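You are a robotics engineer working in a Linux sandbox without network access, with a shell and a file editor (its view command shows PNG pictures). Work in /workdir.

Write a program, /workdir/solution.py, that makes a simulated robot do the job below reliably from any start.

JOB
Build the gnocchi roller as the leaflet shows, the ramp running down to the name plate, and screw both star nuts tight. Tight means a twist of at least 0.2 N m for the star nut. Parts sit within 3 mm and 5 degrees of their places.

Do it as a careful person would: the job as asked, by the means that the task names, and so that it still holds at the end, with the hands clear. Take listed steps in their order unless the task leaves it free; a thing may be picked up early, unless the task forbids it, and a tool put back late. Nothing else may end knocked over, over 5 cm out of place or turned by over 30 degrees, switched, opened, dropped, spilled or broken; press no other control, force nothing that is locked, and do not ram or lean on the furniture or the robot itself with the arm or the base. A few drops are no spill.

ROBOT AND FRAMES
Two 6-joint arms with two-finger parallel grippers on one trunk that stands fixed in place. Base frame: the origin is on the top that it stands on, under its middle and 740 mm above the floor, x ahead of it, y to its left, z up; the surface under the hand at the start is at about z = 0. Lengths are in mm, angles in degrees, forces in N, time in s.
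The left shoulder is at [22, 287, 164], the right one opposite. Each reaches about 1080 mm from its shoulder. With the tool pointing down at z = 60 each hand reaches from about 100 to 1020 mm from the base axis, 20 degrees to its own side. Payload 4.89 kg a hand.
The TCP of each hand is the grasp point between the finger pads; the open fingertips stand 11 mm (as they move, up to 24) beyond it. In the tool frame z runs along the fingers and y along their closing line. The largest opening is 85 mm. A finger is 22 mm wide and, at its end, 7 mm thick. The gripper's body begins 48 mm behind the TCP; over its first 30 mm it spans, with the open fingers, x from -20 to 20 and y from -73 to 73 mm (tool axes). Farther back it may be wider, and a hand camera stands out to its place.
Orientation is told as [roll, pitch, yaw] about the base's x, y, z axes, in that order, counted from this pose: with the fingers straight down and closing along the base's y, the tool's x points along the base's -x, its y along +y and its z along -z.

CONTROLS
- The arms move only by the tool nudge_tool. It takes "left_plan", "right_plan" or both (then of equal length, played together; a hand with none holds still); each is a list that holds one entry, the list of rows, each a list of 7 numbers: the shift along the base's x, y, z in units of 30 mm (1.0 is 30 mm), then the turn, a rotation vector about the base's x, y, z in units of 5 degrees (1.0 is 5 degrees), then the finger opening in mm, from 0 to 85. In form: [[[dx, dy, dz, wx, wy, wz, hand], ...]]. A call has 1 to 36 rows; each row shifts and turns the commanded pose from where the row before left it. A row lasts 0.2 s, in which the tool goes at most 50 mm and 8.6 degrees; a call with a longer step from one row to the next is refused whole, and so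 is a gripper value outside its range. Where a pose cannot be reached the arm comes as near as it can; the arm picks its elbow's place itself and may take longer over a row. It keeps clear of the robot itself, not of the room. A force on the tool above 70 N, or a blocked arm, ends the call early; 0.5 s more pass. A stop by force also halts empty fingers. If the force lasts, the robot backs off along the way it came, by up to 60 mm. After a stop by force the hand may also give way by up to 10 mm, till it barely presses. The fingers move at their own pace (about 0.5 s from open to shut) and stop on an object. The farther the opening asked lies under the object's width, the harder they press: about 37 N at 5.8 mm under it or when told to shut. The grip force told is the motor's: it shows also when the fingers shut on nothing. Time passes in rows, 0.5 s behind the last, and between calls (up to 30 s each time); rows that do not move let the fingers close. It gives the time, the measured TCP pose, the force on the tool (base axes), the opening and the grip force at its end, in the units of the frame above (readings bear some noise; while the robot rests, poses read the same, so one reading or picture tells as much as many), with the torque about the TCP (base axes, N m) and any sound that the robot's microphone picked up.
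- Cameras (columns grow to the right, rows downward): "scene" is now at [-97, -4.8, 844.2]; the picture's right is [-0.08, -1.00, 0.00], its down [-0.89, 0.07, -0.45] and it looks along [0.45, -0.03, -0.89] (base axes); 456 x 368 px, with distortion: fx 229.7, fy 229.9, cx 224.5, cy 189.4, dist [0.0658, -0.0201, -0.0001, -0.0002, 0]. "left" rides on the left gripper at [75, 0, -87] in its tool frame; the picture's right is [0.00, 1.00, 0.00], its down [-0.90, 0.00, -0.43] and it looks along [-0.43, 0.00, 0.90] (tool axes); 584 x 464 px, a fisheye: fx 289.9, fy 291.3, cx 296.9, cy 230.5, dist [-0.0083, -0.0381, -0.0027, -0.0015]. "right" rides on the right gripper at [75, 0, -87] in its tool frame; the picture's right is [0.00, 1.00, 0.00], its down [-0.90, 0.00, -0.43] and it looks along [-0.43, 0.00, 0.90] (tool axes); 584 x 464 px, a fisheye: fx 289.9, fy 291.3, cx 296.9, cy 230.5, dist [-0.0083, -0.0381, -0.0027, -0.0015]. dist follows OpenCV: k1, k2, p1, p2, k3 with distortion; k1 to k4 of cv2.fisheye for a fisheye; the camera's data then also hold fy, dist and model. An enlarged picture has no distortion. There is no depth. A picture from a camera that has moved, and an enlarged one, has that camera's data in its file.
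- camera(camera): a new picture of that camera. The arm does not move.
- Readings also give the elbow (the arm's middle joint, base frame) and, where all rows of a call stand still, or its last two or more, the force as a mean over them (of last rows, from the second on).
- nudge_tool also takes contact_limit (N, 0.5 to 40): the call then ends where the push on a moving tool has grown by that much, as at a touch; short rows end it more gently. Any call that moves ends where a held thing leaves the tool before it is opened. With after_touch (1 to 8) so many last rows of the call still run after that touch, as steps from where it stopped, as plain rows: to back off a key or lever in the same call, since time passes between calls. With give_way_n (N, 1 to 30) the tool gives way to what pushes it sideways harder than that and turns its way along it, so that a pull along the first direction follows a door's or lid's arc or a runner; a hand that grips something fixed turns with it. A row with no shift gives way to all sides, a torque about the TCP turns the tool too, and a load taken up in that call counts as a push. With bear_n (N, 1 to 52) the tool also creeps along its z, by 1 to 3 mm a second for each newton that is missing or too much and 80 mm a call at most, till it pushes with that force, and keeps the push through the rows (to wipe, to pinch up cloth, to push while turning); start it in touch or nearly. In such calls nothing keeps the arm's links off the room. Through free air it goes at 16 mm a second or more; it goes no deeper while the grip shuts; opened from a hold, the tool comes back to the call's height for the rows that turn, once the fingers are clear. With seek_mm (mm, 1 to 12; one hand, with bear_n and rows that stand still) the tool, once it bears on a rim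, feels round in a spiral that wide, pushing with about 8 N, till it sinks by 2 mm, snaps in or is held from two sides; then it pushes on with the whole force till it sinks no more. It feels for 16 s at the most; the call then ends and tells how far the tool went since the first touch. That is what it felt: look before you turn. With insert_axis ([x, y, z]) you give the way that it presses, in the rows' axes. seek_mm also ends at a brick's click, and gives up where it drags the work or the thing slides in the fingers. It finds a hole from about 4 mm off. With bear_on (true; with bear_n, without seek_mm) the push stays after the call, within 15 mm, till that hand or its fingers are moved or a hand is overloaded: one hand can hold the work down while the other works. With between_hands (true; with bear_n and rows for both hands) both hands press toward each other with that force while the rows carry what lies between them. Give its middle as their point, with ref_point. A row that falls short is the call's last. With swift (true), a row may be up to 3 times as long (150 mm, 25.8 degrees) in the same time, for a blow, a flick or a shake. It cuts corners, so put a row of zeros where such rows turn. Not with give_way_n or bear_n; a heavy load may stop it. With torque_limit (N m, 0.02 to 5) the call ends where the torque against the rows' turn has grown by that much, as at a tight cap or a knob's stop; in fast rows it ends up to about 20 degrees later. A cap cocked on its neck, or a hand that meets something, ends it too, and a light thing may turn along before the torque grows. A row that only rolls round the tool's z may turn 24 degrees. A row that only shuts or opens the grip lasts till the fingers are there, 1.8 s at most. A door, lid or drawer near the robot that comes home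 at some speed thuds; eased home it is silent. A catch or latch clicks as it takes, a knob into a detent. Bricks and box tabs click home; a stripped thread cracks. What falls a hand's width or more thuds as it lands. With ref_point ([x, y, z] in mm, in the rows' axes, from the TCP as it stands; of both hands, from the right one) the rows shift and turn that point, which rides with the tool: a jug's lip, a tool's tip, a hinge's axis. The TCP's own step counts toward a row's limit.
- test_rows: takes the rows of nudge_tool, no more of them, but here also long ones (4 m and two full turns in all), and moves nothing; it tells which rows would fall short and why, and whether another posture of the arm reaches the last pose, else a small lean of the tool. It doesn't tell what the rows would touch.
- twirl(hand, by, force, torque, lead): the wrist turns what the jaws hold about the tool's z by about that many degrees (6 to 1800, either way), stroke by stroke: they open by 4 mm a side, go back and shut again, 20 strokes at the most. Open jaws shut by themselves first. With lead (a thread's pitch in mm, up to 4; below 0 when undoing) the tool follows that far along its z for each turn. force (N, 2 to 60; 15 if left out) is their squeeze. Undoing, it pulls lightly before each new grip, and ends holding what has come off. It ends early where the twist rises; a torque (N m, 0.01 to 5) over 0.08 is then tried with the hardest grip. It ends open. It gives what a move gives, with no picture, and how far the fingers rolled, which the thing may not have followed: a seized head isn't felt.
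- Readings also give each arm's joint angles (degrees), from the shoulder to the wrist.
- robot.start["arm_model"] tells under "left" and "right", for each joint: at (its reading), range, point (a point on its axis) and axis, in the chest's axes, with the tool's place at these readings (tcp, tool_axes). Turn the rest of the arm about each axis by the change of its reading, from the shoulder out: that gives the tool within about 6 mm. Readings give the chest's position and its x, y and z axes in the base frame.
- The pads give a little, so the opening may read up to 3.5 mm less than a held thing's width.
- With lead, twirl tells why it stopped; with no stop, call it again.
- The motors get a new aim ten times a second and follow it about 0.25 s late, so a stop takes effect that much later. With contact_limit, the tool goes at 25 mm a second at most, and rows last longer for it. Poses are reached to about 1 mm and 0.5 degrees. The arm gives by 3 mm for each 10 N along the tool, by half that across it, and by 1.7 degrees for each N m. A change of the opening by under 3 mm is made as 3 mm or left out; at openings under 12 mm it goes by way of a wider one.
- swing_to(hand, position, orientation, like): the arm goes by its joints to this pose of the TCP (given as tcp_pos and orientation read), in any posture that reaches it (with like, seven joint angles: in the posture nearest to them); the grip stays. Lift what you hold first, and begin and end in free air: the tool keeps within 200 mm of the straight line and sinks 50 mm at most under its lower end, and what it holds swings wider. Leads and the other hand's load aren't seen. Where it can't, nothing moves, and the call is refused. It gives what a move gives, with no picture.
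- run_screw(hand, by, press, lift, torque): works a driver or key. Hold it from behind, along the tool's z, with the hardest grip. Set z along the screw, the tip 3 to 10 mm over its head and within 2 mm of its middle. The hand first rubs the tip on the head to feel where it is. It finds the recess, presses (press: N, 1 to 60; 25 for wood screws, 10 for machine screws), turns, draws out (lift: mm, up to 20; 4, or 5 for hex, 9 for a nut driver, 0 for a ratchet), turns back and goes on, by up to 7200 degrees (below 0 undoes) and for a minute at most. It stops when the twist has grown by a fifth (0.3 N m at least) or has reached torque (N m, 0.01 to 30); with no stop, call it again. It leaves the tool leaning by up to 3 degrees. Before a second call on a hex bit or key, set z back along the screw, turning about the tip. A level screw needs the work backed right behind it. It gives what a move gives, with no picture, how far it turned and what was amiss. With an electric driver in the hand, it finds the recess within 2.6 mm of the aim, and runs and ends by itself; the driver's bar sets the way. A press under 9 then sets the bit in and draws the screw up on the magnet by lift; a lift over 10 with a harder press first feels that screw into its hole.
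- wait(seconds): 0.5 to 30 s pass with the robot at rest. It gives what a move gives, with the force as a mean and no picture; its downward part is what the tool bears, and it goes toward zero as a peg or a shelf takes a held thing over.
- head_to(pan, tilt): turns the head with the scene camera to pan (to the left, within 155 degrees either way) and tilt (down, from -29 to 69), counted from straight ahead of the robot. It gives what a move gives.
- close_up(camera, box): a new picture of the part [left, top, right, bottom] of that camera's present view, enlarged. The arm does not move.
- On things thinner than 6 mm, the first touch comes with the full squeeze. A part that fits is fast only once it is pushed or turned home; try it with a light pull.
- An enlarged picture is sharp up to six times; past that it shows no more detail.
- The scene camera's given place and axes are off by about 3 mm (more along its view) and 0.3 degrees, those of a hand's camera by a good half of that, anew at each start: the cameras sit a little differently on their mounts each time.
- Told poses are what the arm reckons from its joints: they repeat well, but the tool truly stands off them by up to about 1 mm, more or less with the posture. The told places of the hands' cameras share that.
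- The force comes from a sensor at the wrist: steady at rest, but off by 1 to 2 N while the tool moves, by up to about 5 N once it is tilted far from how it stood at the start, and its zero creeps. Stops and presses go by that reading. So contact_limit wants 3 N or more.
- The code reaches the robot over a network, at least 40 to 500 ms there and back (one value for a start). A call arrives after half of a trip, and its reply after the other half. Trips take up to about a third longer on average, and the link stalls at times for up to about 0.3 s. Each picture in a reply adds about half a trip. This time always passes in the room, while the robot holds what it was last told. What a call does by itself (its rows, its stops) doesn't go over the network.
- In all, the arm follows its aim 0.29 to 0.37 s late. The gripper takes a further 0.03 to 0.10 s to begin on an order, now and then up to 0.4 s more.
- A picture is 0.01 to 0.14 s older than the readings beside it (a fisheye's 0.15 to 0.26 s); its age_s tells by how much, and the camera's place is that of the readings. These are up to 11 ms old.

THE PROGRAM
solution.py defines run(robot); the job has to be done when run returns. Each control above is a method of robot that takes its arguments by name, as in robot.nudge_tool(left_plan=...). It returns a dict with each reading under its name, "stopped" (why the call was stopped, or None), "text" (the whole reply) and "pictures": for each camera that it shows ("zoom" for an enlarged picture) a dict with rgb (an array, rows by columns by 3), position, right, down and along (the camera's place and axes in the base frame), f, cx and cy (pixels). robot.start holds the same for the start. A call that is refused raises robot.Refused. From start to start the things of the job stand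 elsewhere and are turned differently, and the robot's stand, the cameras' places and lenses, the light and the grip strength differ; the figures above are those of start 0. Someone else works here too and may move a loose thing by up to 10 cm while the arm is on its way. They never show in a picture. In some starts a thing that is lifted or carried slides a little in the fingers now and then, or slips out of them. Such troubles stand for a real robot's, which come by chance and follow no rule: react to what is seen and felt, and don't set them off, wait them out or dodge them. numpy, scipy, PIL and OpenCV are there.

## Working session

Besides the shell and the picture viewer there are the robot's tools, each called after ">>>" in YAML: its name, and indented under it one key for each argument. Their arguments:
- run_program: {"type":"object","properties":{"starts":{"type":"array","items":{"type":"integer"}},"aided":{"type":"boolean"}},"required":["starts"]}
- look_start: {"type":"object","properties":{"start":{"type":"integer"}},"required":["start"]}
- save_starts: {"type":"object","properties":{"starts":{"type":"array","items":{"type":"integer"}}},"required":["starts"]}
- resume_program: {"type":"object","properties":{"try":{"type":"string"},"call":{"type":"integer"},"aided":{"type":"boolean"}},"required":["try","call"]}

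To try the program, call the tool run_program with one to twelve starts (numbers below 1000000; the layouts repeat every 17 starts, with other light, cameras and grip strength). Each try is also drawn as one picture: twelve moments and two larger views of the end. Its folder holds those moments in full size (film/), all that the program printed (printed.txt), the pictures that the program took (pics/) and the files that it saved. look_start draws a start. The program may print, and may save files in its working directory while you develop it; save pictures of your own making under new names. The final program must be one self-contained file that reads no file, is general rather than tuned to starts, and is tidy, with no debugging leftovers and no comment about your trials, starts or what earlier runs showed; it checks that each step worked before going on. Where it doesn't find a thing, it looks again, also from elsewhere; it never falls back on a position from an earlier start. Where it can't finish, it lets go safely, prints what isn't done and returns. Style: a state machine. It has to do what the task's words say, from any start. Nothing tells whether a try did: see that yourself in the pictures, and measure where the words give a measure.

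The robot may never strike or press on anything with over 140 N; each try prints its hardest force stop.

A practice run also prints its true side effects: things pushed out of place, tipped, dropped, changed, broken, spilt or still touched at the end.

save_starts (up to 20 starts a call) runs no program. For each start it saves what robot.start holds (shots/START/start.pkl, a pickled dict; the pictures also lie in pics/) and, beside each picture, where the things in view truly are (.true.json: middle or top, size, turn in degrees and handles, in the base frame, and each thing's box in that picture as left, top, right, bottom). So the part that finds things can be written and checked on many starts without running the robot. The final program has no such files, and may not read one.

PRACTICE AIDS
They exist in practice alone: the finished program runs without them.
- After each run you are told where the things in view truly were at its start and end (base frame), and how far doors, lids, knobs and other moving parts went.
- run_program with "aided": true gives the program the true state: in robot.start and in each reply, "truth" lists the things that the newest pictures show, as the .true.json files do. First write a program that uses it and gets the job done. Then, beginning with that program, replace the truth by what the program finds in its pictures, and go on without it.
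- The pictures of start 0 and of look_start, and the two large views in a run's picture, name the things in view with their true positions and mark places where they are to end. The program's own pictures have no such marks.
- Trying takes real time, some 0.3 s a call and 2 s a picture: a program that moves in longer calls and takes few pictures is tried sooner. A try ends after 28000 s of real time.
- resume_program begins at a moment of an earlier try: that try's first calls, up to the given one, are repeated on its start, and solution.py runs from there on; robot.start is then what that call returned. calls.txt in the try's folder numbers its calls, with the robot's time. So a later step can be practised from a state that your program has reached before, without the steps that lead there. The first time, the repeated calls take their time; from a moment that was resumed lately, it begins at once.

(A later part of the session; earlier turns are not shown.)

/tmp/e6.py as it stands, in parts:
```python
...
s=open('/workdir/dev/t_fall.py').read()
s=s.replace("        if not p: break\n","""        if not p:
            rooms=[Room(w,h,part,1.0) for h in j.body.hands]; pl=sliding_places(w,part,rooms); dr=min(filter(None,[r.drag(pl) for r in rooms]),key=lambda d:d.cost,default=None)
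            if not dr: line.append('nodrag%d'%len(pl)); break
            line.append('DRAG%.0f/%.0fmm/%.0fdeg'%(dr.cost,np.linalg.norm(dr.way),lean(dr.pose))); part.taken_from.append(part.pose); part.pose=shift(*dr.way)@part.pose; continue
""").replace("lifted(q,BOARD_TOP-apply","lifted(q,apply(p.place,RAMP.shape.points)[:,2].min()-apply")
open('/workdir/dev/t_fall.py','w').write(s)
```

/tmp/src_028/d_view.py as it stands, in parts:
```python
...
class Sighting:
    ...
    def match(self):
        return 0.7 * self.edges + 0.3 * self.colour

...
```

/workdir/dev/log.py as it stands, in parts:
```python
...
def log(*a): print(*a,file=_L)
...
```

View /workdir/view/a.png

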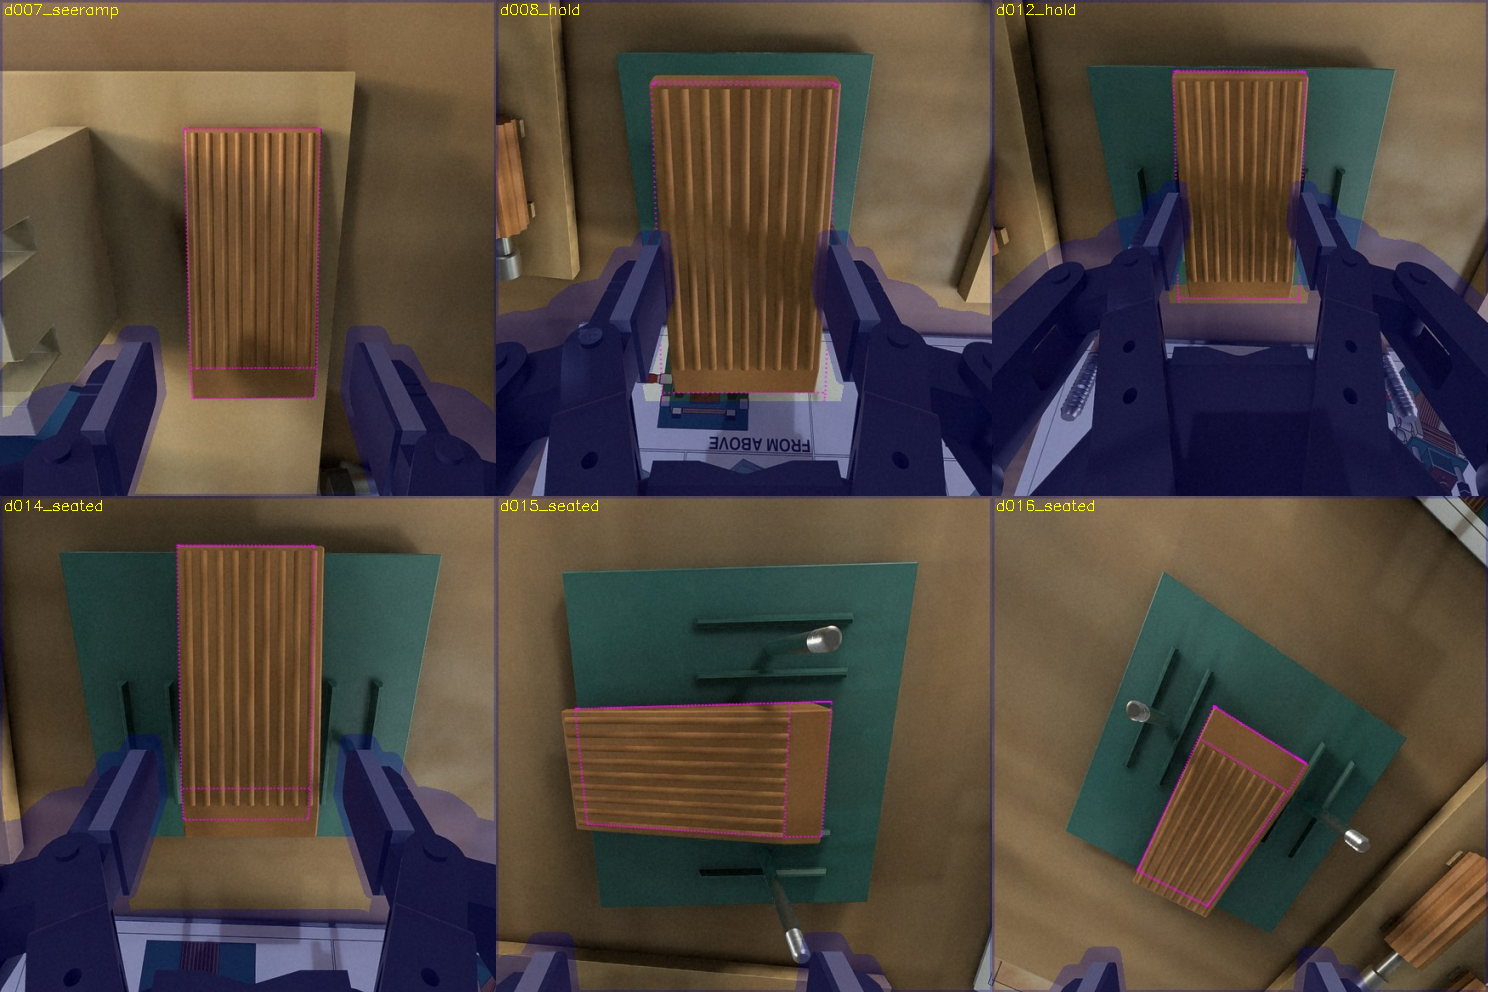

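```bash
cd /workdir && cat src/d_view.py; cat dev/snap.py; sed -n '/^def ramp_shape/,/^def frame/p' src/b_shapes.py
```

```text
# ---------------------------------------------------------------- pictures

# Mean and spread of each paint's tint (against the table's) and brightness, as View.tint gives them.
PAINTS = {
    "table": ((0.0, 0.0, -0.35), (0.025, 0.04, 0.45)),
    "board": ((-0.045, -0.005, -0.1), (0.025, 0.04, 0.4)),
    "cream": ((-0.11, -0.12, 0.0), (0.04, 0.07, 0.45)),
    "paper": ((-0.19, -0.29, -0.05), (0.035, 0.05, 0.4)),
    "wood": ((0.16, 0.17, -0.5), (0.05, 0.09, 0.5)),
    "brown": ((0.22, -0.01, -1.05), (0.08, 0.11, 0.4)),
    "teal": ((-0.7, -0.26, -0.8), (0.17, 0.07, 0.6)),
    "black": ((-0.17, -0.27, -1.25), (0.07, 0.12, 0.42)),
    "red": ((0.8, -0.12, -0.8), (0.2, 0.1, 0.4)),
}
EDGE_BINS = 8
TABLE_MIDDLE, TABLE_REACH = np.array([380.0, 0.0, 0.0]), 620.0


def camera_pose(picture):
    pose = shift(*picture["position"])
    pose[:3, :3] = Rotation.from_matrix(np.c_[picture["right"], picture["down"], picture["along"]]).as_matrix()
    return pose


class Camera:
    """A camera's lens, how it truly sits against its told place, and the tint that the table has in it."""

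    def __init__(self, robot, name):
        self.robot, self.name = robot, name
        self.lens = robot.start["pictures"][name]
        self.correction = np.eye(4)
        self.table_tint = np.array([0.18, 0.33])

    def pixels(self, pose, points):
        """Where points lie in the plain, distorted picture taken from a pose."""
        local, k = apply(inv(pose), points), self.lens["dist"]
        flat = np.hypot(local[:, 0], local[:, 1]) + 1e-9
        if self.lens["model"] == "fisheye":
            off_axis = np.arctan2(flat, local[:, 2])
        else:
            off_axis = np.minimum(flat / np.maximum(local[:, 2], 1), 1.6)
        radius = off_axis * (1 + k[0] * off_axis ** 2 + k[1] * off_axis ** 4)
        return local[:, :2] * (radius / flat * self.lens["f"])[:, None] + [self.lens["cx"], self.lens["cy"]]

    def zoom(self, boxes):
        limits = np.tile(self.lens["rgb"].shape[1::-1], 2)
        boxes = np.clip(np.round(boxes), 0, limits).astype(int).tolist()
        return View([self.robot.close_up(camera=self.name, box=box)["pictures"]["zoom"] for box in boxes], self)

    def balance(self, view):
        """Takes the commonest tint near the expected one for the table's."""
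        points = TABLE_MIDDLE + lattice(200, 350, 8)
        tints = view.pick(view.tint, view.project(points[view.shows(points)]))[:, :2]
        for width in (3, 2, 1, 1, 1) * (len(tints) > 100):
            weights = np.exp(-np.square((tints - self.table_tint) / [0.04, 0.06] / width).sum(1))
            self.table_tint = np.average(tints, axis=0, weights=weights + 1e-9)


class View:
    """Enlarged pictures from one place of a camera, joined, with the robot's own body masked out."""

    def __init__(self, pictures, camera):
        self.camera, self.told = camera, camera_pose(pictures[0])
        self.correct(camera.correction)
        self.focal = max(picture["f"] for picture in pictures)
        spans = np.array([[(np.array(corner) - [p["cx"], p["cy"]]) / p["f"] * self.focal
                           for corner in ((0, 0), p["rgb"].shape[1::-1])] for p in pictures])
        self.centre = -spans[:, 0].min(0)
        self.size = np.round(spans[:, 1].max(0) + self.centre).astype(int)
        self.rgb = np.zeros((self.size[1], self.size[0], 3), np.uint8)
        self.open = np.zeros(self.rgb.shape[:2], np.uint8)
        for picture, span in zip(pictures, spans):
            scale = self.focal / picture["f"]
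            warp = np.c_[scale * np.eye(2), span[0] + self.centre]
            piece = cv2.warpAffine(picture["rgb"], warp, self.size, borderMode=cv2.BORDER_REPLICATE)
            covered = cv2.warpAffine(np.ones(picture["rgb"].shape[:2], np.uint8), warp, self.size) > 0
            shared = covered & (self.open > 0)
            if shared.sum() > 500:
                piece = cv2.convertScaleAbs(piece, alpha=self.rgb[shared].mean() / piece[shared].mean())
            self.rgb[covered], self.open[covered] = piece[covered], 1
        self.open = cv2.erode(self.open, np.ones((7, 7)), borderValue=0)
        self.tone = cv2.GaussianBlur(np.sqrt(self.rgb.astype(np.float32) + 4), (0, 0), 0.9)
        self.changed = None
        self.edge_cache = {}

    def correct(self, correction):
        self.pose = self.told @ correction
        self.eye = self.pose[:3, 3]

    def local(self, points):
        return (points - self.eye) @ self.pose[:3, :3]

    def project(self, points):
        local = self.local(points)
        return local[..., :2] / np.maximum(local[..., 2:], 1) * self.focal + self.centre

    def pick(self, image, pixels):
        """The image's values at these pixels, those of its border where they lie outside."""
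        column = (pixels[..., 0] + 0.5).astype(np.int32).clip(0, self.size[0] - 1)
        row = (pixels[..., 1] + 0.5).astype(np.int32).clip(0, self.size[1] - 1)
        return image[row, column]

    def shows(self, points):
        return self.pick(self.open, self.project(points)) > 0

    def mask(self, corner_sets, margin):
        """Masks out convex bodies, each given by its corners."""
        for corners in corner_sets:
            depth = self.local(corners)[:, 2]
            if depth.min() > 5:
                outline = cv2.convexHull(self.project(corners).clip(-2e4, 2e4).astype(np.int32))
                cv2.fillConvexPoly(self.open, outline, 0)
                cv2.polylines(self.open, [outline], True, 0, int(2 * margin * self.focal / depth.mean()) + 3)

    def without(self, corner_sets, margin=0.5):
        """This view with more bodies masked out."""
        other = copy.copy(self)
        other.open, other.paints = self.open.copy(), self.paints
        other.mask(corner_sets, margin)
        return other

    def compare(self, tone, shown):
        """Marks where this view differs from an earlier one from the same place, or where that showed nothing."""
        ratios = cv2.GaussianBlur(2 * np.log(self.tone / tone), (0, 0), 1.2)
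        ratios -= np.median(ratios[self.open > 0], axis=0)
        brightness = ratios.mean(2, keepdims=True)
        self.changed = (np.linalg.norm(ratios - brightness, axis=2) > 0.05) | (np.abs(brightness[..., 0]) > 0.15)
        self.changed |= shown == 0

    def is_new(self, points):
        """Which points may show something that has not been there before."""
        return np.ones(len(points), bool) if self.changed is None else self.pick(self.changed, self.project(points))

    def tint(self):
        """Red against green and green against blue, as logarithms, and the brightness likewise."""
        light = 2 * np.log(cv2.GaussianBlur(self.tone, (0, 0), 0.8))
        brightness = light.mean(2)
        brightness -= np.percentile(brightness[self.open > 0], 80) if self.open.any() else 0
        return np.dstack([light[..., 0] - light[..., 1], light[..., 1] - light[..., 2], brightness])

    def paints(self):
        """For each paint, how likely each pixel shows it."""
        tint = self.tint - np.float32([*self.camera.table_tint, 0])
        paints = {}
        for name, (mean, spread) in PAINTS.items():
            misfit = np.square((tint - np.float32(mean)) / np.float32(spread)) @ np.float32([1 / 6] * 3)
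            paints[name] = ((1 + misfit) ** -4.5 / np.prod(spread)).astype(np.float16)
        total = sum(paints.values(), np.full(tint.shape[:2], 0.3, np.float32))
        for odds in paints.values():
            odds /= total
        paints["cream"] = paints["cream"] + paints["paper"] * (self.rgb[..., :2].min(2) > 225)
        return paints

    def edge_maps(self, spread):
        """For each direction, how clear an edge lies within so many pixels of each pixel."""
        if not self.edge_cache:
            dx, dy = (cv2.Sobel(self.tone, cv2.CV_32F, *order, scale=1 / 8) for order in ((1, 0), (0, 1)))
            a, b = (dx * dx - dy * dy).sum(2), 2 * (dx * dy).sum(2)
            strength = np.sqrt(np.hypot(a, b))
            clear = np.clip((strength - 0.04 - 2 * np.median(strength)) / 0.25, 0, 1)
            self.edge_cache[0] = np.array([np.uint8(255 * clear * np.clip(
                (a * np.cos(angle) + b * np.sin(angle)) / (strength ** 2 + 1e-9) * 4 - 2.4, 0, 1))
                for angle in np.float32(np.arange(EDGE_BINS) * 2 * np.pi / EDGE_BINS)])
        if spread not in self.edge_cache:
            for stale in list(self.edge_cache)[1:-1]:
                del self.edge_cache[stale]
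            size = (2 * spread + 1,) * 2
            self.edge_cache[spread] = np.array([cv2.blur(cv2.dilate(layer, np.ones(size)), size)
                                                for layer in self.edge_cache[0]])
        return self.edge_cache[spread]


# ---------------------------------------------------------------- fitting a model to a picture

@dataclass
class Sighting:
    """A fitted pose: what share of the model is in view, and what shares of the edges and of the colours
    in view the picture bears out."""
    pose: np.ndarray
    seen: float
    edges: float
    colour: float

    @property
    def match(self):
        return 0.7 * self.edges + 0.3 * self.colour

    @property
    def merit(self):
        return self.match * min(1.0, 0.6 + self.seen)


def unhidden(points, view, others):
    return view.shows(points) & ~others.hides(points + 1.5 * unit(view.eye - points), view.eye, 0.3)


def edges_in_view(shape, pose, view, others):
    shown = shape.edges_seen(apply(inv(pose), view.eye))
    return shown[unhidden(apply(pose, shape.edge_points[shown]), view, others)]


def match_edges(shape, shown, pose, view, reach):
    """For model edge points: the way across the edge, how far the picture's edge lies that way (within
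    reach), how clear it is, the length that each point stands for, and the size of a pixel there."""
    points = apply(pose, shape.edge_points[shown])
    sight = points - view.eye
    across = np.cross(unit(sight), shape.edge_ways[shown] @ pose[:3, :3].T)
    lengths = shape.edge_lengths[shown] * np.linalg.norm(across, axis=1)
    across = unit(across)
    pixels = view.project(points)
    tangents = unit(view.project(points + 0.1 * np.cross(across, unit(sight))) - pixels)
    normals = np.c_[-tangents[:, 1], tangents[:, 0]]
    gain = np.einsum("ij,ij->i", view.project(points + 0.1 * across) - pixels, normals) / 0.1
    normals *= np.sign(gain)[:, None]
    pixel = 1 / np.maximum(np.abs(gain), 1e-3)
    span = max(reach / np.median(pixel), 2.0)
    steps = np.arange(-np.ceil(span) - 1, np.ceil(span) + 1.5)
    grid = (pixels[:, None] + steps[:, None] * normals[:, None]).astype(np.float32)
    profile = sum(cv2.remap(view.tone, grid + np.float32(k * tangents[:, None]), None, cv2.INTER_LINEAR,
                            borderMode=cv2.BORDER_REPLICATE) for k in (-3, -1.5, 0, 1.5, 3)) / 5
    slope = np.linalg.norm(np.diff(profile, axis=1), axis=2)
    steps = steps[:-1] + 0.5
    peaks = (slope[:, 1:-1] >= slope[:, :-2]) & (slope[:, 1:-1] > slope[:, 2:])
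    merit = peaks * np.sqrt(np.clip(slope[:, 1:-1] - 0.06, 0, 0.6)) * np.exp(-(steps[1:-1] / span) ** 2)
    best, rows = merit.argmax(1) + 1, np.arange(len(points))
    before, peak, after = slope[rows, best - 1], slope[rows, best], slope[rows, best + 1]
    offsets = steps[best] + 0.5 * (before - after) / np.minimum(before - 2 * peak + after, -1e-6)
    clear = (merit.max(1) > 0) * np.clip((peak - 0.08) / 0.2, 0, 1)
    return points, across, np.clip(offsets, -span - 1, span + 1) * pixel, clear, lengths, pixel


def edge_equations(shape, shown, pose, view, reach, frame):
    """Normal equations for a small motion of the shape, taken in the given frame."""
    points, across, offsets, clear, lengths, pixel = match_edges(shape, shown, pose, view, reach)
    ways = across @ frame[:3, :3]
    rows = np.c_[ways, np.radians(np.cross(apply(inv(frame), points), ways))]
    spread = 0.3 * reach + 0.3 * pixel
    weights = clear * lengths / 4 / (spread ** 2 + pixel ** 2 / 4) / (1 + (offsets / spread) ** 2) ** 1.5
    return rows.T @ (rows * weights[:, None]), rows.T @ (weights * offsets)


def fit(shape, pose, view, others, slack, axes=np.eye(4), reaches=(5, 3, 2, 1.2, 0.8, 0.6)):
    """Moves a pose till the shape's edges lie on those in the picture. Slack tells how unsure the pose is,
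    as shifts along and turns about the given axes, through the shape's middle."""
    frame = shift(*apply(pose, shape.middle) - axes[:3, 3]) @ axes
    stiffness = 1 / np.square(slack)
    start, moved, shown, shown_at = pose, np.zeros(6), None, None
    for reach in np.repeat(reaches, 2):
        if shown is None or np.abs(moved - shown_at).max() > 2:
            shown, shown_at = edges_in_view(shape, pose, view, others), moved
        if len(shown) < 8:
            break
        matrix, vector = edge_equations(shape, shown, pose, view, reach, frame @ shift(*moved[:3]))
        step = np.linalg.solve(matrix + np.diag(stiffness), vector - stiffness * moved)
        moved = untwist(shift(*moved[:3] + step[:3]) @ turn(step[3:]) @ turn(moved[3:]))
        pose = frame @ twist(moved) @ inv(frame) @ start
    return judge(shape, pose, view, others)


def calibrate(sightings, shape, pose, others, camera_slack, slack):
    """Finds how a camera truly sits, together with the pose of a thing, from pairs of a view and the
    pose that the thing seems to have in it."""
    stiffness, moved = 20 / np.square(np.r_[camera_slack, slack]), np.zeros(12)
    for _ in range(3):
        matrix, vector = np.diag(stiffness), -stiffness * moved
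        for view, seeming in sightings:
            shown = edges_in_view(shape, seeming, view, others)
            weights, pulls = edge_equations(shape, shown, seeming, view, 0.8, view.pose)
            link = inv(view.told @ twist(moved[:6])) @ pose @ twist(moved[6:])
            carried = np.array([untwist(link @ twist(axis / 100) @ inv(link)) * 100 for axis in np.eye(6)])
            chain, error = np.c_[-np.eye(6), carried.T], untwist(inv(view.pose) @ seeming @ inv(link))
            matrix, vector = matrix + chain.T @ weights @ chain, vector + chain.T @ (pulls + weights @ error)
        moved = moved + np.linalg.solve(matrix, vector)
    return twist(moved[:6]), pose @ twist(moved[6:])


def judge(shape, pose, view, others):
    """How well the picture bears out a pose. Edges of all directions count alike, so that one long line in the
    picture does not pass for a thing."""
    eye = apply(inv(pose), view.eye)
    facing = shape.edges_seen(eye)
    shown = facing[unhidden(apply(pose, shape.edge_points[facing]), view, others)]
    if len(shown) < 8:
        return Sighting(pose, 0.0, 0.0, 0.0)
    points, across, offsets, clear, lengths, pixel = match_edges(shape, shown, pose, view, 0.8)
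    ways = unit(view.project(points + across) - view.project(points))
    borne_out, all_edges = ((ways.T * weights) @ ways + 0.02 * weights.sum() * np.eye(2) for weights in (
        lengths * clear * np.exp(-(offsets / (0.45 + 0.7 * pixel)) ** 2), lengths + 1e-6))
    edges = np.sqrt(np.linalg.det(borne_out) / np.linalg.det(all_edges))
    skin = shape.skin_seen(eye)
    skin = skin[(shape.skin_colours[skin] != "steel") & unhidden(apply(pose, shape.skin_points[skin]), view, others)]
    colours = paint_at(view, shape.skin_colours[skin], view.project(apply(pose, shape.skin_points[skin])))
    return Sighting(pose, len(shown) / len(facing), edges, colours.mean() if len(skin) else 0.0)


def paint_at(view, colours, pixels):
    """How well these pixels (..., point, 2) show the colours that the points should have."""
    values = np.zeros(pixels.shape[:-1], np.float32)
    for colour in set(colours):
        values[..., colours == colour] = view.pick(view.paints[colour], pixels[..., colours == colour, :])
    return values


def some(indices, count):
    return indices[(np.arange(min(count, len(indices))) * 0.6180339 % 1 * len(indices)).astype(int)]


def rate_shifts(shape, pose, shifts, view, others, step):
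    """A rough merit for each shift of a pose; step is the distance between neighbouring shifts."""
    middle = shift(*np.median(shifts, axis=0)) @ pose
    eye = apply(inv(middle), view.eye)
    edges = some(edges_in_view(shape, middle, view, others), 90)
    skin = shape.skin_seen(eye)
    skin = some(skin[shape.skin_colours[skin] != "steel"], 60)
    skin = skin[unhidden(apply(middle, shape.skin_points[skin]), view, others)]
    if len(edges) < 12 or len(skin) < 6:
        return np.zeros(len(shifts))
    points = apply(middle, shape.edge_points[edges])
    ways = view.project(points + shape.edge_ways[edges] @ pose[:3, :3].T) - view.project(points)
    bins = np.round((np.arctan2(ways[:, 1], ways[:, 0]) / np.pi + 0.5) * EDGE_BINS).astype(int) % EDGE_BINS
    maps = view.edge_maps(int(np.clip(0.5 * step * view.focal / np.linalg.norm(eye - shape.middle), 1, 8)))
    pixels = view.project(apply(pose, shape.edge_points[edges]) + shifts[:, None]).round().astype(np.int32)
    clear = maps[bins, pixels[..., 1].clip(0, view.size[1] - 1), pixels[..., 0].clip(0, view.size[0] - 1)]
    pixels = view.project(apply(pose, shape.skin_points[skin]) + shifts[:, None])
    colours = paint_at(view, shape.skin_colours[skin], pixels)
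    return 0.6 / 255 * np.average(clear, axis=1, weights=np.hypot(*ways.T)) + 0.4 * colours.mean(1)
exec(open('/workdir/dev/common.py').read())
_src=open('/workdir/dev/log.py').read()
exec(_src[_src.index('_C=[0]'):_src.index('def run(robot)')])
def f1(v): return '['+' '.join('%.1f'%x for x in np.ravel(v))+']'
def ps(p): return 'None' if p is None else '%s tilt%.0f yaw%.0f'%(f1(p[:3,3]),angle_between(p[:3,2],UP),heading(p[:2,0]))
class Stub:
    class Refused(Exception): pass
    def test_rows(s,**k): return {'text':'ok'}
def job(run,call):
    s=pickle.load(open('/workdir/runs/%s/snap%04d.pkl'%(run,call),'rb')); _M.clear(); return restore(Stub(),s),s
def calls(run): return sorted(int(f[-8:-4]) for f in glob.glob('/workdir/runs/%s/snap*.pkl'%run))
def link_gaps(j,hand,pose):
    out=[]
    for k,(a,b,r) in enumerate(hand.arm.posture(pose[None])[2]):
        c=a[0]+np.linspace(0,1,40)[:,None]*(b-a)[0]
        for t in j.world.standing():
            P=apply(t.pose,t.shape.points); d=cKDTree(P).query(c); i=d[0].argmin(); out.append((round(d[0][i]-r,1),k,t.kind.name,'%.2f'%(i/39),f1(P[d[1][i]])))
    return sorted(out)
def zooms(run):
    d='/workdir/runs/'+run; cs=[int(l.split()[0]) for l in open(d+'/calls.txt') if 'close_up' in l]
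    fs=sorted(glob.glob(d+'/pics/*zoom.json'),key=lambda f:int(os.path.basename(f).split('_')[0])); assert len(cs)==len(fs),(len(cs),len(fs))
    return dict(zip(cs,fs))
def pic(f):
    p=json.load(open(f)); p['rgb']=cv2.imread(f[:-4]+'png')[:,:,::-1].copy(); return p
def hand_view(j,files,hand=None):
    h=hand or j.hand; v=View([pic(f) for f in files],h.camera); h.pose=v.told@inv(h.mount)
    v.mask([apply(h.pose,x.corners) for x in h.shape.in_view.solids],1.5); return v
def holds(run,kinds=None):
    """(job, view, call) for each picture taken of a held part"""
    Z=zooms(run); C=calls(run)
    for a,b in zip(C,C[1:]):
        s=pickle.load(open('/workdir/runs/%s/snap%04d.pkl'%(run,a),'rb'))
        if s['state'] in('INSERT','SET_DOWN'):
            j,s=job(run,a)
            if kinds and j.part.kind not in kinds: continue
            for c in Z:
                if a<c<=b and not(c-1 in Z): yield j,hand_view(j,[Z[c]]),c
def show(ims,cols=3,name='a',size=500):
    ims=[cv2.resize(i,(size,size)) for i in ims]; ims+=[ims[0]*0]*(-len(ims)%cols)
    cv2.imwrite('/workdir/view/%s.png'%name,np.vstack([np.hstack(ims[i:i+cols]) for i in range(0,len(ims),cols)]))
def ramp_shape():
    """The low end is toward -y; the pegs hang under z = 0."""
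    shape = Shape()
    shape.prism(np.array([(-55, 0), (55, 0), (55, 36), (39, 36), (-55, 8.0)]), -27, 27, "wood", SIDEWAYS)
    for y in (-25, 25):
        shape.cone(4, 4, -12, 0, "steel", shift(y=y), rims=(True, False))
    return shape.finish()


def frame_shape():
```

```bash
cd /workdir && sed -n '/^class Shape/,$p' src/a_geom.py; ls dev; ls -d runs/*/pics | wc -l
```

```text
class Shape:
    """A rigid thing: its edges for matching, its skin for colours, its hulls for clearances."""

    def __init__(self):
        self.hulls = Hulls()
        self.lines = []
        self.faces = []
        self.emphasis = 1.0    # how much the edges that are added next count in a match

    def line(self, a, b, sides=None):
        """An edge; with the two faces' normals it shows only where it is the outline."""
        self.lines.append(np.r_[a, b, np.zeros(6) if sides is None else np.r_[sides[0], sides[1]], self.emphasis])

    def loop(self, corners):
        for a, b in zip(corners, np.roll(corners, -1, 0)):
            self.line(a, b)

    def loft(self, low, high, colour, place=np.eye(4), smooth=False, rims=(True, True), solid=True):
        """The body between two anticlockwise outlines."""
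        low, high = apply(place, low), apply(place, high)
        next_low, next_high = np.roll(low, -1, 0), np.roll(high, -1, 0)
        normals = unit(np.cross(next_low - low + next_high - high, high - low + next_high - next_low))
        for i in range(len(low)):
            self.line(low[i], high[i], (normals[i - 1], normals[i]) if smooth else None)
        for outline, shown in zip((low, high), rims):
            if shown:
                self.loop(outline)
        if solid:
            self.hulls.add(np.r_[low, high])
            for i in range(len(low)):
                self.faces.append((low[i], next_low[i], next_high[i], high[i], colour))
            for outline in (low[::-1], high):
                middle = outline.mean(0)
                self.faces += [(a, b, middle, middle, colour) for a, b in zip(outline, np.roll(outline, -1, 0))]

    def prism(self, outline, z0, z1, colour, place=np.eye(4), **options):
        self.loft(level(outline, z0), level(outline, z1), colour, place, **options)

    def core(self, outline, z0, z1, colour, place=np.eye(4)):
        """A convex piece of a body whose edges are drawn apart."""
        count = len(self.lines)
        self.prism(outline, z0, z1, colour, place)
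        del self.lines[count:]

    def cone(self, r0, r1, z0, z1, colour, place=np.eye(4), rims=(True, True)):
        self.loft(level(circle(r0), z0), level(circle(r1), z1), colour, place, smooth=True, rims=rims)

    def lathe(self, profile, colour):
        """A round, convex body from its (radius, z) pairs; only its outline shows."""
        for (r0, z0), (r1, z1) in zip(profile, profile[1:]):
            self.cone(r0, r1, z0, z1, colour, rims=(False, False))
        slopes = [(0, -1)] + [(z1 - z0, r0 - r1) for (r0, z0), (r1, z1) in zip(profile, profile[1:])] + [(0, 1)]
        for (radius, z), below, above in zip(profile, slopes, slopes[1:]):
            ring = level(circle(radius), z)
            for a, b in zip(ring, np.roll(ring, -1, 0)):
                outward = unit((a + b) * [1, 1, 0])
                self.line(a, b, [unit(out * outward + up * UP) for out, up in (below, above)])

    def bore(self, radius, x, y, z):
        self.loop(level(circle(radius, 16) + [x, y], z))

    def finish(self, spacing=1.6, skin_spacing=4.0):
        lines = np.array(self.lines)
        lengths = np.linalg.norm(lines[:, 3:6] - lines[:, :3], axis=1) * lines[:, 12]
        counts = np.maximum(1, np.round(lengths / spacing)).astype(int)
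        shares = np.concatenate([(np.arange(n) + 0.5) / n for n in counts])
        picked = np.repeat(lines, counts, axis=0)
        self.edge_points = picked[:, :3] + shares[:, None] * (picked[:, 3:6] - picked[:, :3])
        self.edge_ways = unit(picked[:, 3:6] - picked[:, :3])
        self.edge_sides = picked[:, 6:12].reshape(-1, 2, 3)
        self.edge_lengths = np.repeat(lengths / counts, counts)
        quads = np.array([face[:4] for face in self.faces])
        areas = np.cross(quads[:, 2] - quads[:, 0], quads[:, 3] - quads[:, 1]) / 2
        total = np.cumsum(np.linalg.norm(areas, axis=1))
        count = int(total[-1] / skin_spacing ** 2)
        which = np.searchsorted(total, (np.arange(count) + 0.5) * total[-1] / count)
        u, v = (np.arange(count) * 0.7549 % 1)[:, None], (np.arange(count) * 0.5698 % 1)[:, None]
        a, b, c, d = quads[which].transpose(1, 0, 2)
        v = np.where(np.all(c == d, axis=1, keepdims=True), 1 - np.sqrt(v), v)
        points = (a + u * (b - a)) * (1 - v) + (d + u * (c - d)) * v
        normals = unit(areas[which])
        outside = self.hulls.distance(points + 0.3 * normals) > 0
        self.skin_points, self.skin_normals = points[outside], normals[outside]
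        self.skin_colours = np.array([face[4] for face in self.faces])[which][outside]
        self.points = np.r_[self.skin_points, self.edge_points[~self.edge_sides.any(axis=(1, 2))]]
        self.corners = quads.reshape(-1, 3)
        self.corners = self.corners[ConvexHull(self.corners).vertices]
        self.middle = (self.corners.min(0) + self.corners.max(0)) / 2
        self.radius = np.linalg.norm(self.corners - self.middle, axis=1).max()
        return self

    def carrying(self, other, place):
        """This shape with another on it, of whose edges every third point counts."""
        both, few, spin = copy.copy(self), slice(None, None, 3), place[:3, :3].T
        both.hulls = self.hulls + other.hulls.moved(place)
        for name, more in dict(
                points=apply(place, other.points), edge_points=apply(place, other.edge_points[few]),
                edge_ways=other.edge_ways[few] @ spin, edge_sides=other.edge_sides[few] @ spin,
                edge_lengths=other.edge_lengths[few], skin_points=apply(place, other.skin_points),
                skin_normals=other.skin_normals @ spin, skin_colours=other.skin_colours).items():
            setattr(both, name, np.concatenate([getattr(self, name), more]))
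        return both

    def edges_seen(self, eye):
        """Indices of the edge points that show from an eye given in the shape's own frame."""
        facing = np.einsum("ijk,ik->ij", self.edge_sides, eye - self.edge_points)
        shown = np.flatnonzero(facing[:, 0] * facing[:, 1] <= 0)
        return shown[~self.hulls.hides(self.edge_points[shown], eye)]

    def skin_seen(self, eye):
        shown = np.flatnonzero(np.einsum("ij,ij->i", self.skin_normals, unit(eye - self.skin_points)) > 0.25)
        return shown[~self.hulls.hides(self.skin_points[shown], eye)]
add_truth.py
col.pkl
common.py
dbg.py
dimfit.py
ed.py
ex1.py
ex2.py
ex3.py
fallsum.py
layouts.pkl
lg.sh
lib0.py
log.py
meas.py
mech.py
mk.sh
mont.py
pmodels.py
replay.py
res.sh
snap.py
stress.py
t10.py
t11.py
t7.py
t8.py
t9.py
t_arm.py
t_cal.py
t_col.py
t_fall.py
t_find.py
t_mast.py
t_mem.py
t_plan.py
t_reach.py
t_review.py
t_stock.py
truths.pkl
v_fall.py
35
```

```bash
cd /workdir && cat > dev/t_stats.py <<'E'
import glob,re,collections,numpy as np,sys
H=collections.defaultdict(list);S=collections.defaultdict(list)
for f in sorted(glob.glob('runs/0%s*/log.txt'%(sys.argv[1] if len(sys.argv)>1 else '2[1-9]'))):
    step=None
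    for l in open(f):
        m=re.match(r'([A-Z_]+) t=.*call~\d+ (.*)',l)
        if m: state,step=m[1],m[2].replace('first ','').replace('second ','')
        m=re.match(r'\s+hold (d\d+) \[(.*?)\] m([\d.]+) e([\d.]+) c([\d.]+) s([\d.]+)',l)
        if m and state=='INSERT': H[step].append((float(m[3]),float(m[4]),f.split('/')[1],m[1],m[2]))
        m=re.match(r'\s+seated (d\d+) (\w+) off \[(.*?)\] m([\d.]+) s([\d.]+)',l)
        if m and state=='VERIFY': S[step].append((float(m[4]),f.split('/')[1],m[1],m[3],m[5]))
for k in H:
    print('HOLD',k,len(H[k]),np.percentile([h[0] for h in H[k]],[0,5,25,50,95]).round(2),'edges',np.percentile([h[1] for h in H[k]],[0,5,25,50,95]).round(2))
    for h in sorted(H[k],key=lambda h:h[1])[:5]: print('    ',h)
for k in S:
    o=np.array([[float(x) for x in s[3].split()] for s in S[k]])
    print('SEAT',k,len(S[k]),np.percentile([h[0] for h in S[k]],[0,5,25,50,95]).round(2),'off50',np.median(abs(o),0),'off90',np.percentile(abs(o),90,axis=0).round(1))
    for h in sorted(S[k])[:5]: print('    ',h)
E
python3 dev/t_stats.py
```

```text
HOLD ramp 61 [0.72 0.75 0.79 0.83 0.89] edges [0.66 0.7  0.76 0.81 0.91]
     (0.72, 0.66, '029_start67', 'd008', '3.0 0.2 1.5 0.4 -3.9 -0.1')
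     (0.72, 0.66, '029_start67', 'd010', '-0.2 -0.0 -0.3 -0.1 0.2 -0.2')
     (0.75, 0.69, '029_start71', 'd010', '2.1 -0.1 -1.0 -0.1 -3.1 -0.1')
     (0.76, 0.7, '025_start59', 'd008', '0.5 0.6 -0.1 0.0 0.8 0.1')
     (0.77, 0.7, '027_start22', 'd008', '0.8 -0.3 -0.6 -0.2 0.0 -0.0')
HOLD side frame 104 [0.68 0.76 0.82 0.85 0.9 ] edges [0.85 0.87 0.9  0.91 0.96]
     (0.85, 0.85, '027_start24', 'd039', '1.0 -0.3 -0.5 0.7 1.1 0.8')
     (0.81, 0.85, '029_start85', 'd024', '-0.0 0.1 0.6 0.0 0.2 0.2')
     (0.79, 0.86, '027_start30', 'd028', '0.1 -0.1 0.3 0.0 -0.1 -0.1')
     (0.89, 0.87, '022_start40', 'd015', '0.3 0.4 -0.1 -0.2 -0.4 -0.2')
     (0.83, 0.87, '025_start54', 'd018', '-0.1 0.6 -0.6 0.0 -0.2 0.2')
HOLD plain roller 53 [0.6  0.62 0.69 0.75 0.8 ] edges [0.66 0.68 0.74 0.76 0.8 ]
     (0.62, 0.66, '029_start66', 'd032', '0.0 0.4 -0.7 0.1 0.8 -0.1')
     (0.62, 0.66, '029_start66', 'd034', '0.4 -0.2 0.3 -0.1 -0.4 0.1')
     (0.64, 0.67, '029_start60', 'd036', '-0.5 -0.1 -1.4 0.0 17.1 0.1')
     (0.69, 0.69, '029_start66', 'd036', '-0.4 0.2 -1.4 0.0 -14.3 -0.2')
     (0.71, 0.69, '029_start67', 'd040', '-0.1 -0.1 0.2 -0.0 -0.1 0.0')
HOLD crank roller 54 [0.61 0.68 0.73 0.76 0.8 ] edges [0.63 0.7  0.76 0.78 0.86]
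     (0.61, 0.63, '025_start54', 'd054', '-0.4 1.6 -0.2 -0.0 -0.3 -0.1')
     (0.66, 0.69, '025_start54', 'd066', '-0.6 1.4 1.1 1.2 -0.5 -0.1')
     (0.67, 0.7, '025_start54', 'd068', '-0.4 0.1 -0.4 -0.2 -0.2 -0.1')
     (0.7, 0.7, '025_start57', 'd047', '0.5 0.2 -1.0 0.1 0.3 -0.1')
     (0.71, 0.7, '025_start57', 'd049', '-0.6 -0.2 0.7 -0.5 -0.5 -0.4')
HOLD hopper 46 [0.77 0.81 0.84 0.86 0.9 ] edges [0.74 0.79 0.84 0.86 0.92]
     (0.77, 0.74, '029_start60', 'd057', '-0.1 0.7 -0.2 -0.1 -0.2 -0.1')
     (0.79, 0.78, '029_start64', 'd048', '0.3 0.5 -0.8 -0.1 0.1 -0.3')
     (0.81, 0.79, '029_start66', 'd061', '0.4 -0.2 0.3 -0.1 -0.0 -0.0')
     (0.81, 0.8, '029_start60', 'd059', '0.2 -0.0 0.3 0.1 -0.1 0.2')
     (0.83, 0.8, '029_start69', 'd057', '-0.4 -0.0 0.2 0.3 0.1 0.0')
HOLD star nut 93 [0.74 0.76 0.81 0.86 0.92] edges [0.73 0.8  0.9  0.93 0.97]
     (0.74, 0.73, '027_start22', 'd095', '-0.0 0.0 0.5 0.2 0.1 -0.1')
     (0.76, 0.74, '027_start22', 'd093', '0.1 0.1 -1.0 0.2 -0.1 -0.2')
     (0.77, 0.76, '027_start30', 'd081', '-0.5 0.1 0.0 0.1 0.0 0.0')
     (0.78, 0.78, '027_start30', 'd115', '0.0 0.2 0.0 -0.2 -0.0 0.0')
     (0.79, 0.79, '027_start30', 'd113', '0.3 0.2 -0.1 0.2 1.0 0.7')
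HOLD dough pusher 43 [0.73 0.75 0.77 0.79 0.87] edges [0.74 0.76 0.77 0.79 0.85]
     (0.75, 0.74, '029_start66', 'd107', '-0.0 -0.0 0.1 0.1 0.3 -0.2')
     (0.75, 0.74, '029_start66', 'd109', '0.0 0.4 -0.8 -0.0 -0.4 0.1')
     (0.78, 0.76, '022_start40', 'd084', '-0.3 0.2 0.3 -0.1 1.4 0.1')
     (0.79, 0.76, '025_start54', 'd141', '0.2 -0.1 0.1 0.3 0.3 -0.3')
     (0.81, 0.76, '025_start56', 'd092', '0.2 0.4 0.2 0.2 0.1 -0.1')
SEAT ramp 28 [0.75 0.77 0.85 0.88 0.92] off50 [0.5 0.2 0.3] off90 [1.  0.9 1. ]
     (0.75, '029_start71', 'd015', '1.1 3.7 5.6', '0.98')
     (0.76, '029_start71', 'd016', '0.3 0.1 3.3', '1.00')
     (0.78, '029_start71', 'd014', '3.3 1.6 0.3', '1.00')
     (0.8, '021_start31', 'd067', '1.7 -1.2 1.4', '1.00')
     (0.82, '025_start56', 'd012', '0.9 0.4 0.8', '1.00')
SEAT side frame 53 [0.02 0.45 0.78 0.83 0.89] off50 [0.5 0.6 0.2] off90 [0.9 1.  0.5]
     (0.02, '027_start22', 'd020', '0.5 -0.3 0.1', '0.91')
     (0.04, '027_start22', 'd021', '0.3 -0.3 0.1', '0.99')
     (0.09, '027_start22', 'd019', '0.3 -0.4 0.1', '0.99')
     (0.69, '025_start56', 'd028', '0.6 1.0 0.4', '0.97')
     (0.71, '027_start22', 'd057', '1.0 1.0 0.2', '0.86')
SEAT plain roller 26 [0.76 0.76 0.79 0.81 0.85] off50 [0.75 0.95 0.5 ] off90 [1.4 1.8 1.1]
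     (0.76, '025_start56', 'd036', '0.9 1.8 0.9', '0.71')
     (0.76, '029_start60', 'd042', '0.6 0.8 0.5', '0.67')
     (0.76, '029_start66', 'd042', '0.3 -0.7 0.1', '0.85')
     (0.78, '029_start69', 'd042', '0.9 1.1 0.4', '0.72')
     (0.79, '025_start52', 'd036', '0.3 0.5 0.2', '0.73')
SEAT crank roller 32 [0.36 0.64 0.72 0.75 0.8 ] off50 [0.7 0.7 0.3] off90 [1.7 3.8 0.9]
     (0.36, '025_start54', 'd050', '1.2 -4.0 0.5', '0.86')
     (0.64, '025_start54', 'd048', '1.8 -4.3 1.3', '0.74')
     (0.64, '025_start54', 'd070', '1.7 -2.7 1.5', '0.73')
     (0.68, '029_start66', 'd055', '0.9 -0.4 0.2', '0.77')
     (0.7, '025_start54', 'd071', '0.7 -2.7 0.1', '0.88')
SEAT hopper 29 [0.12 0.15 0.88 0.89 0.93] off50 [0.4 0.3 0.3] off90 [0.9 0.5 0.4]
     (0.12, '027_start32', 'd063', '0.2 -0.1 0.3', '0.99')
     (0.15, '027_start32', 'd061', '0.6 0.3 0.3', '0.99')
     (0.15, '027_start32', 'd062', '0.2 -0.2 0.3', '0.99')
     (0.19, '027_start30', 'd063', '0.1 -0.4 0.4', '0.96')
     (0.21, '027_start30', 'd062', '0.1 -0.3 0.4', '0.99')
SEAT star nut 46 [0.7  0.74 0.76 0.79 0.85] off50 [0.45 0.7  0.3 ] off90 [0.9 1.5 0.6]
     (0.7, '027_start30', 'd120', '0.3 -0.0 0.1', '1.00')
     (0.73, '029_start60', 'd072', '0.8 -1.1 0.1', '0.86')
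     (0.74, '027_start25', 'd082', '0.9 -1.1 0.3', '0.86')
     (0.74, '027_start28', 'd092', '1.0 0.7 0.4', '1.00')
     (0.75, '027_start28', 'd076', '0.9 -1.3 0.5', '0.87')
SEAT dough pusher 25 [0.7  0.78 0.85 0.88 0.93] off50 [1.4 1.5 2. ] off90 [2.1 2.3 2.3]
     (0.7, '027_start28', 'd108', '1.0 0.5 1.2', '0.73')
     (0.78, '029_start85', 'd087', '1.4 0.0 2.3', '0.85')
     (0.8, '029_start60', 'd100', '1.0 0.8 1.2', '0.88')
     (0.82, '029_start64', 'd095', '0.1 1.8 1.8', '0.85')
     (0.82, '029_start66', 'd111', '2.0 1.5 1.9', '0.88')
```

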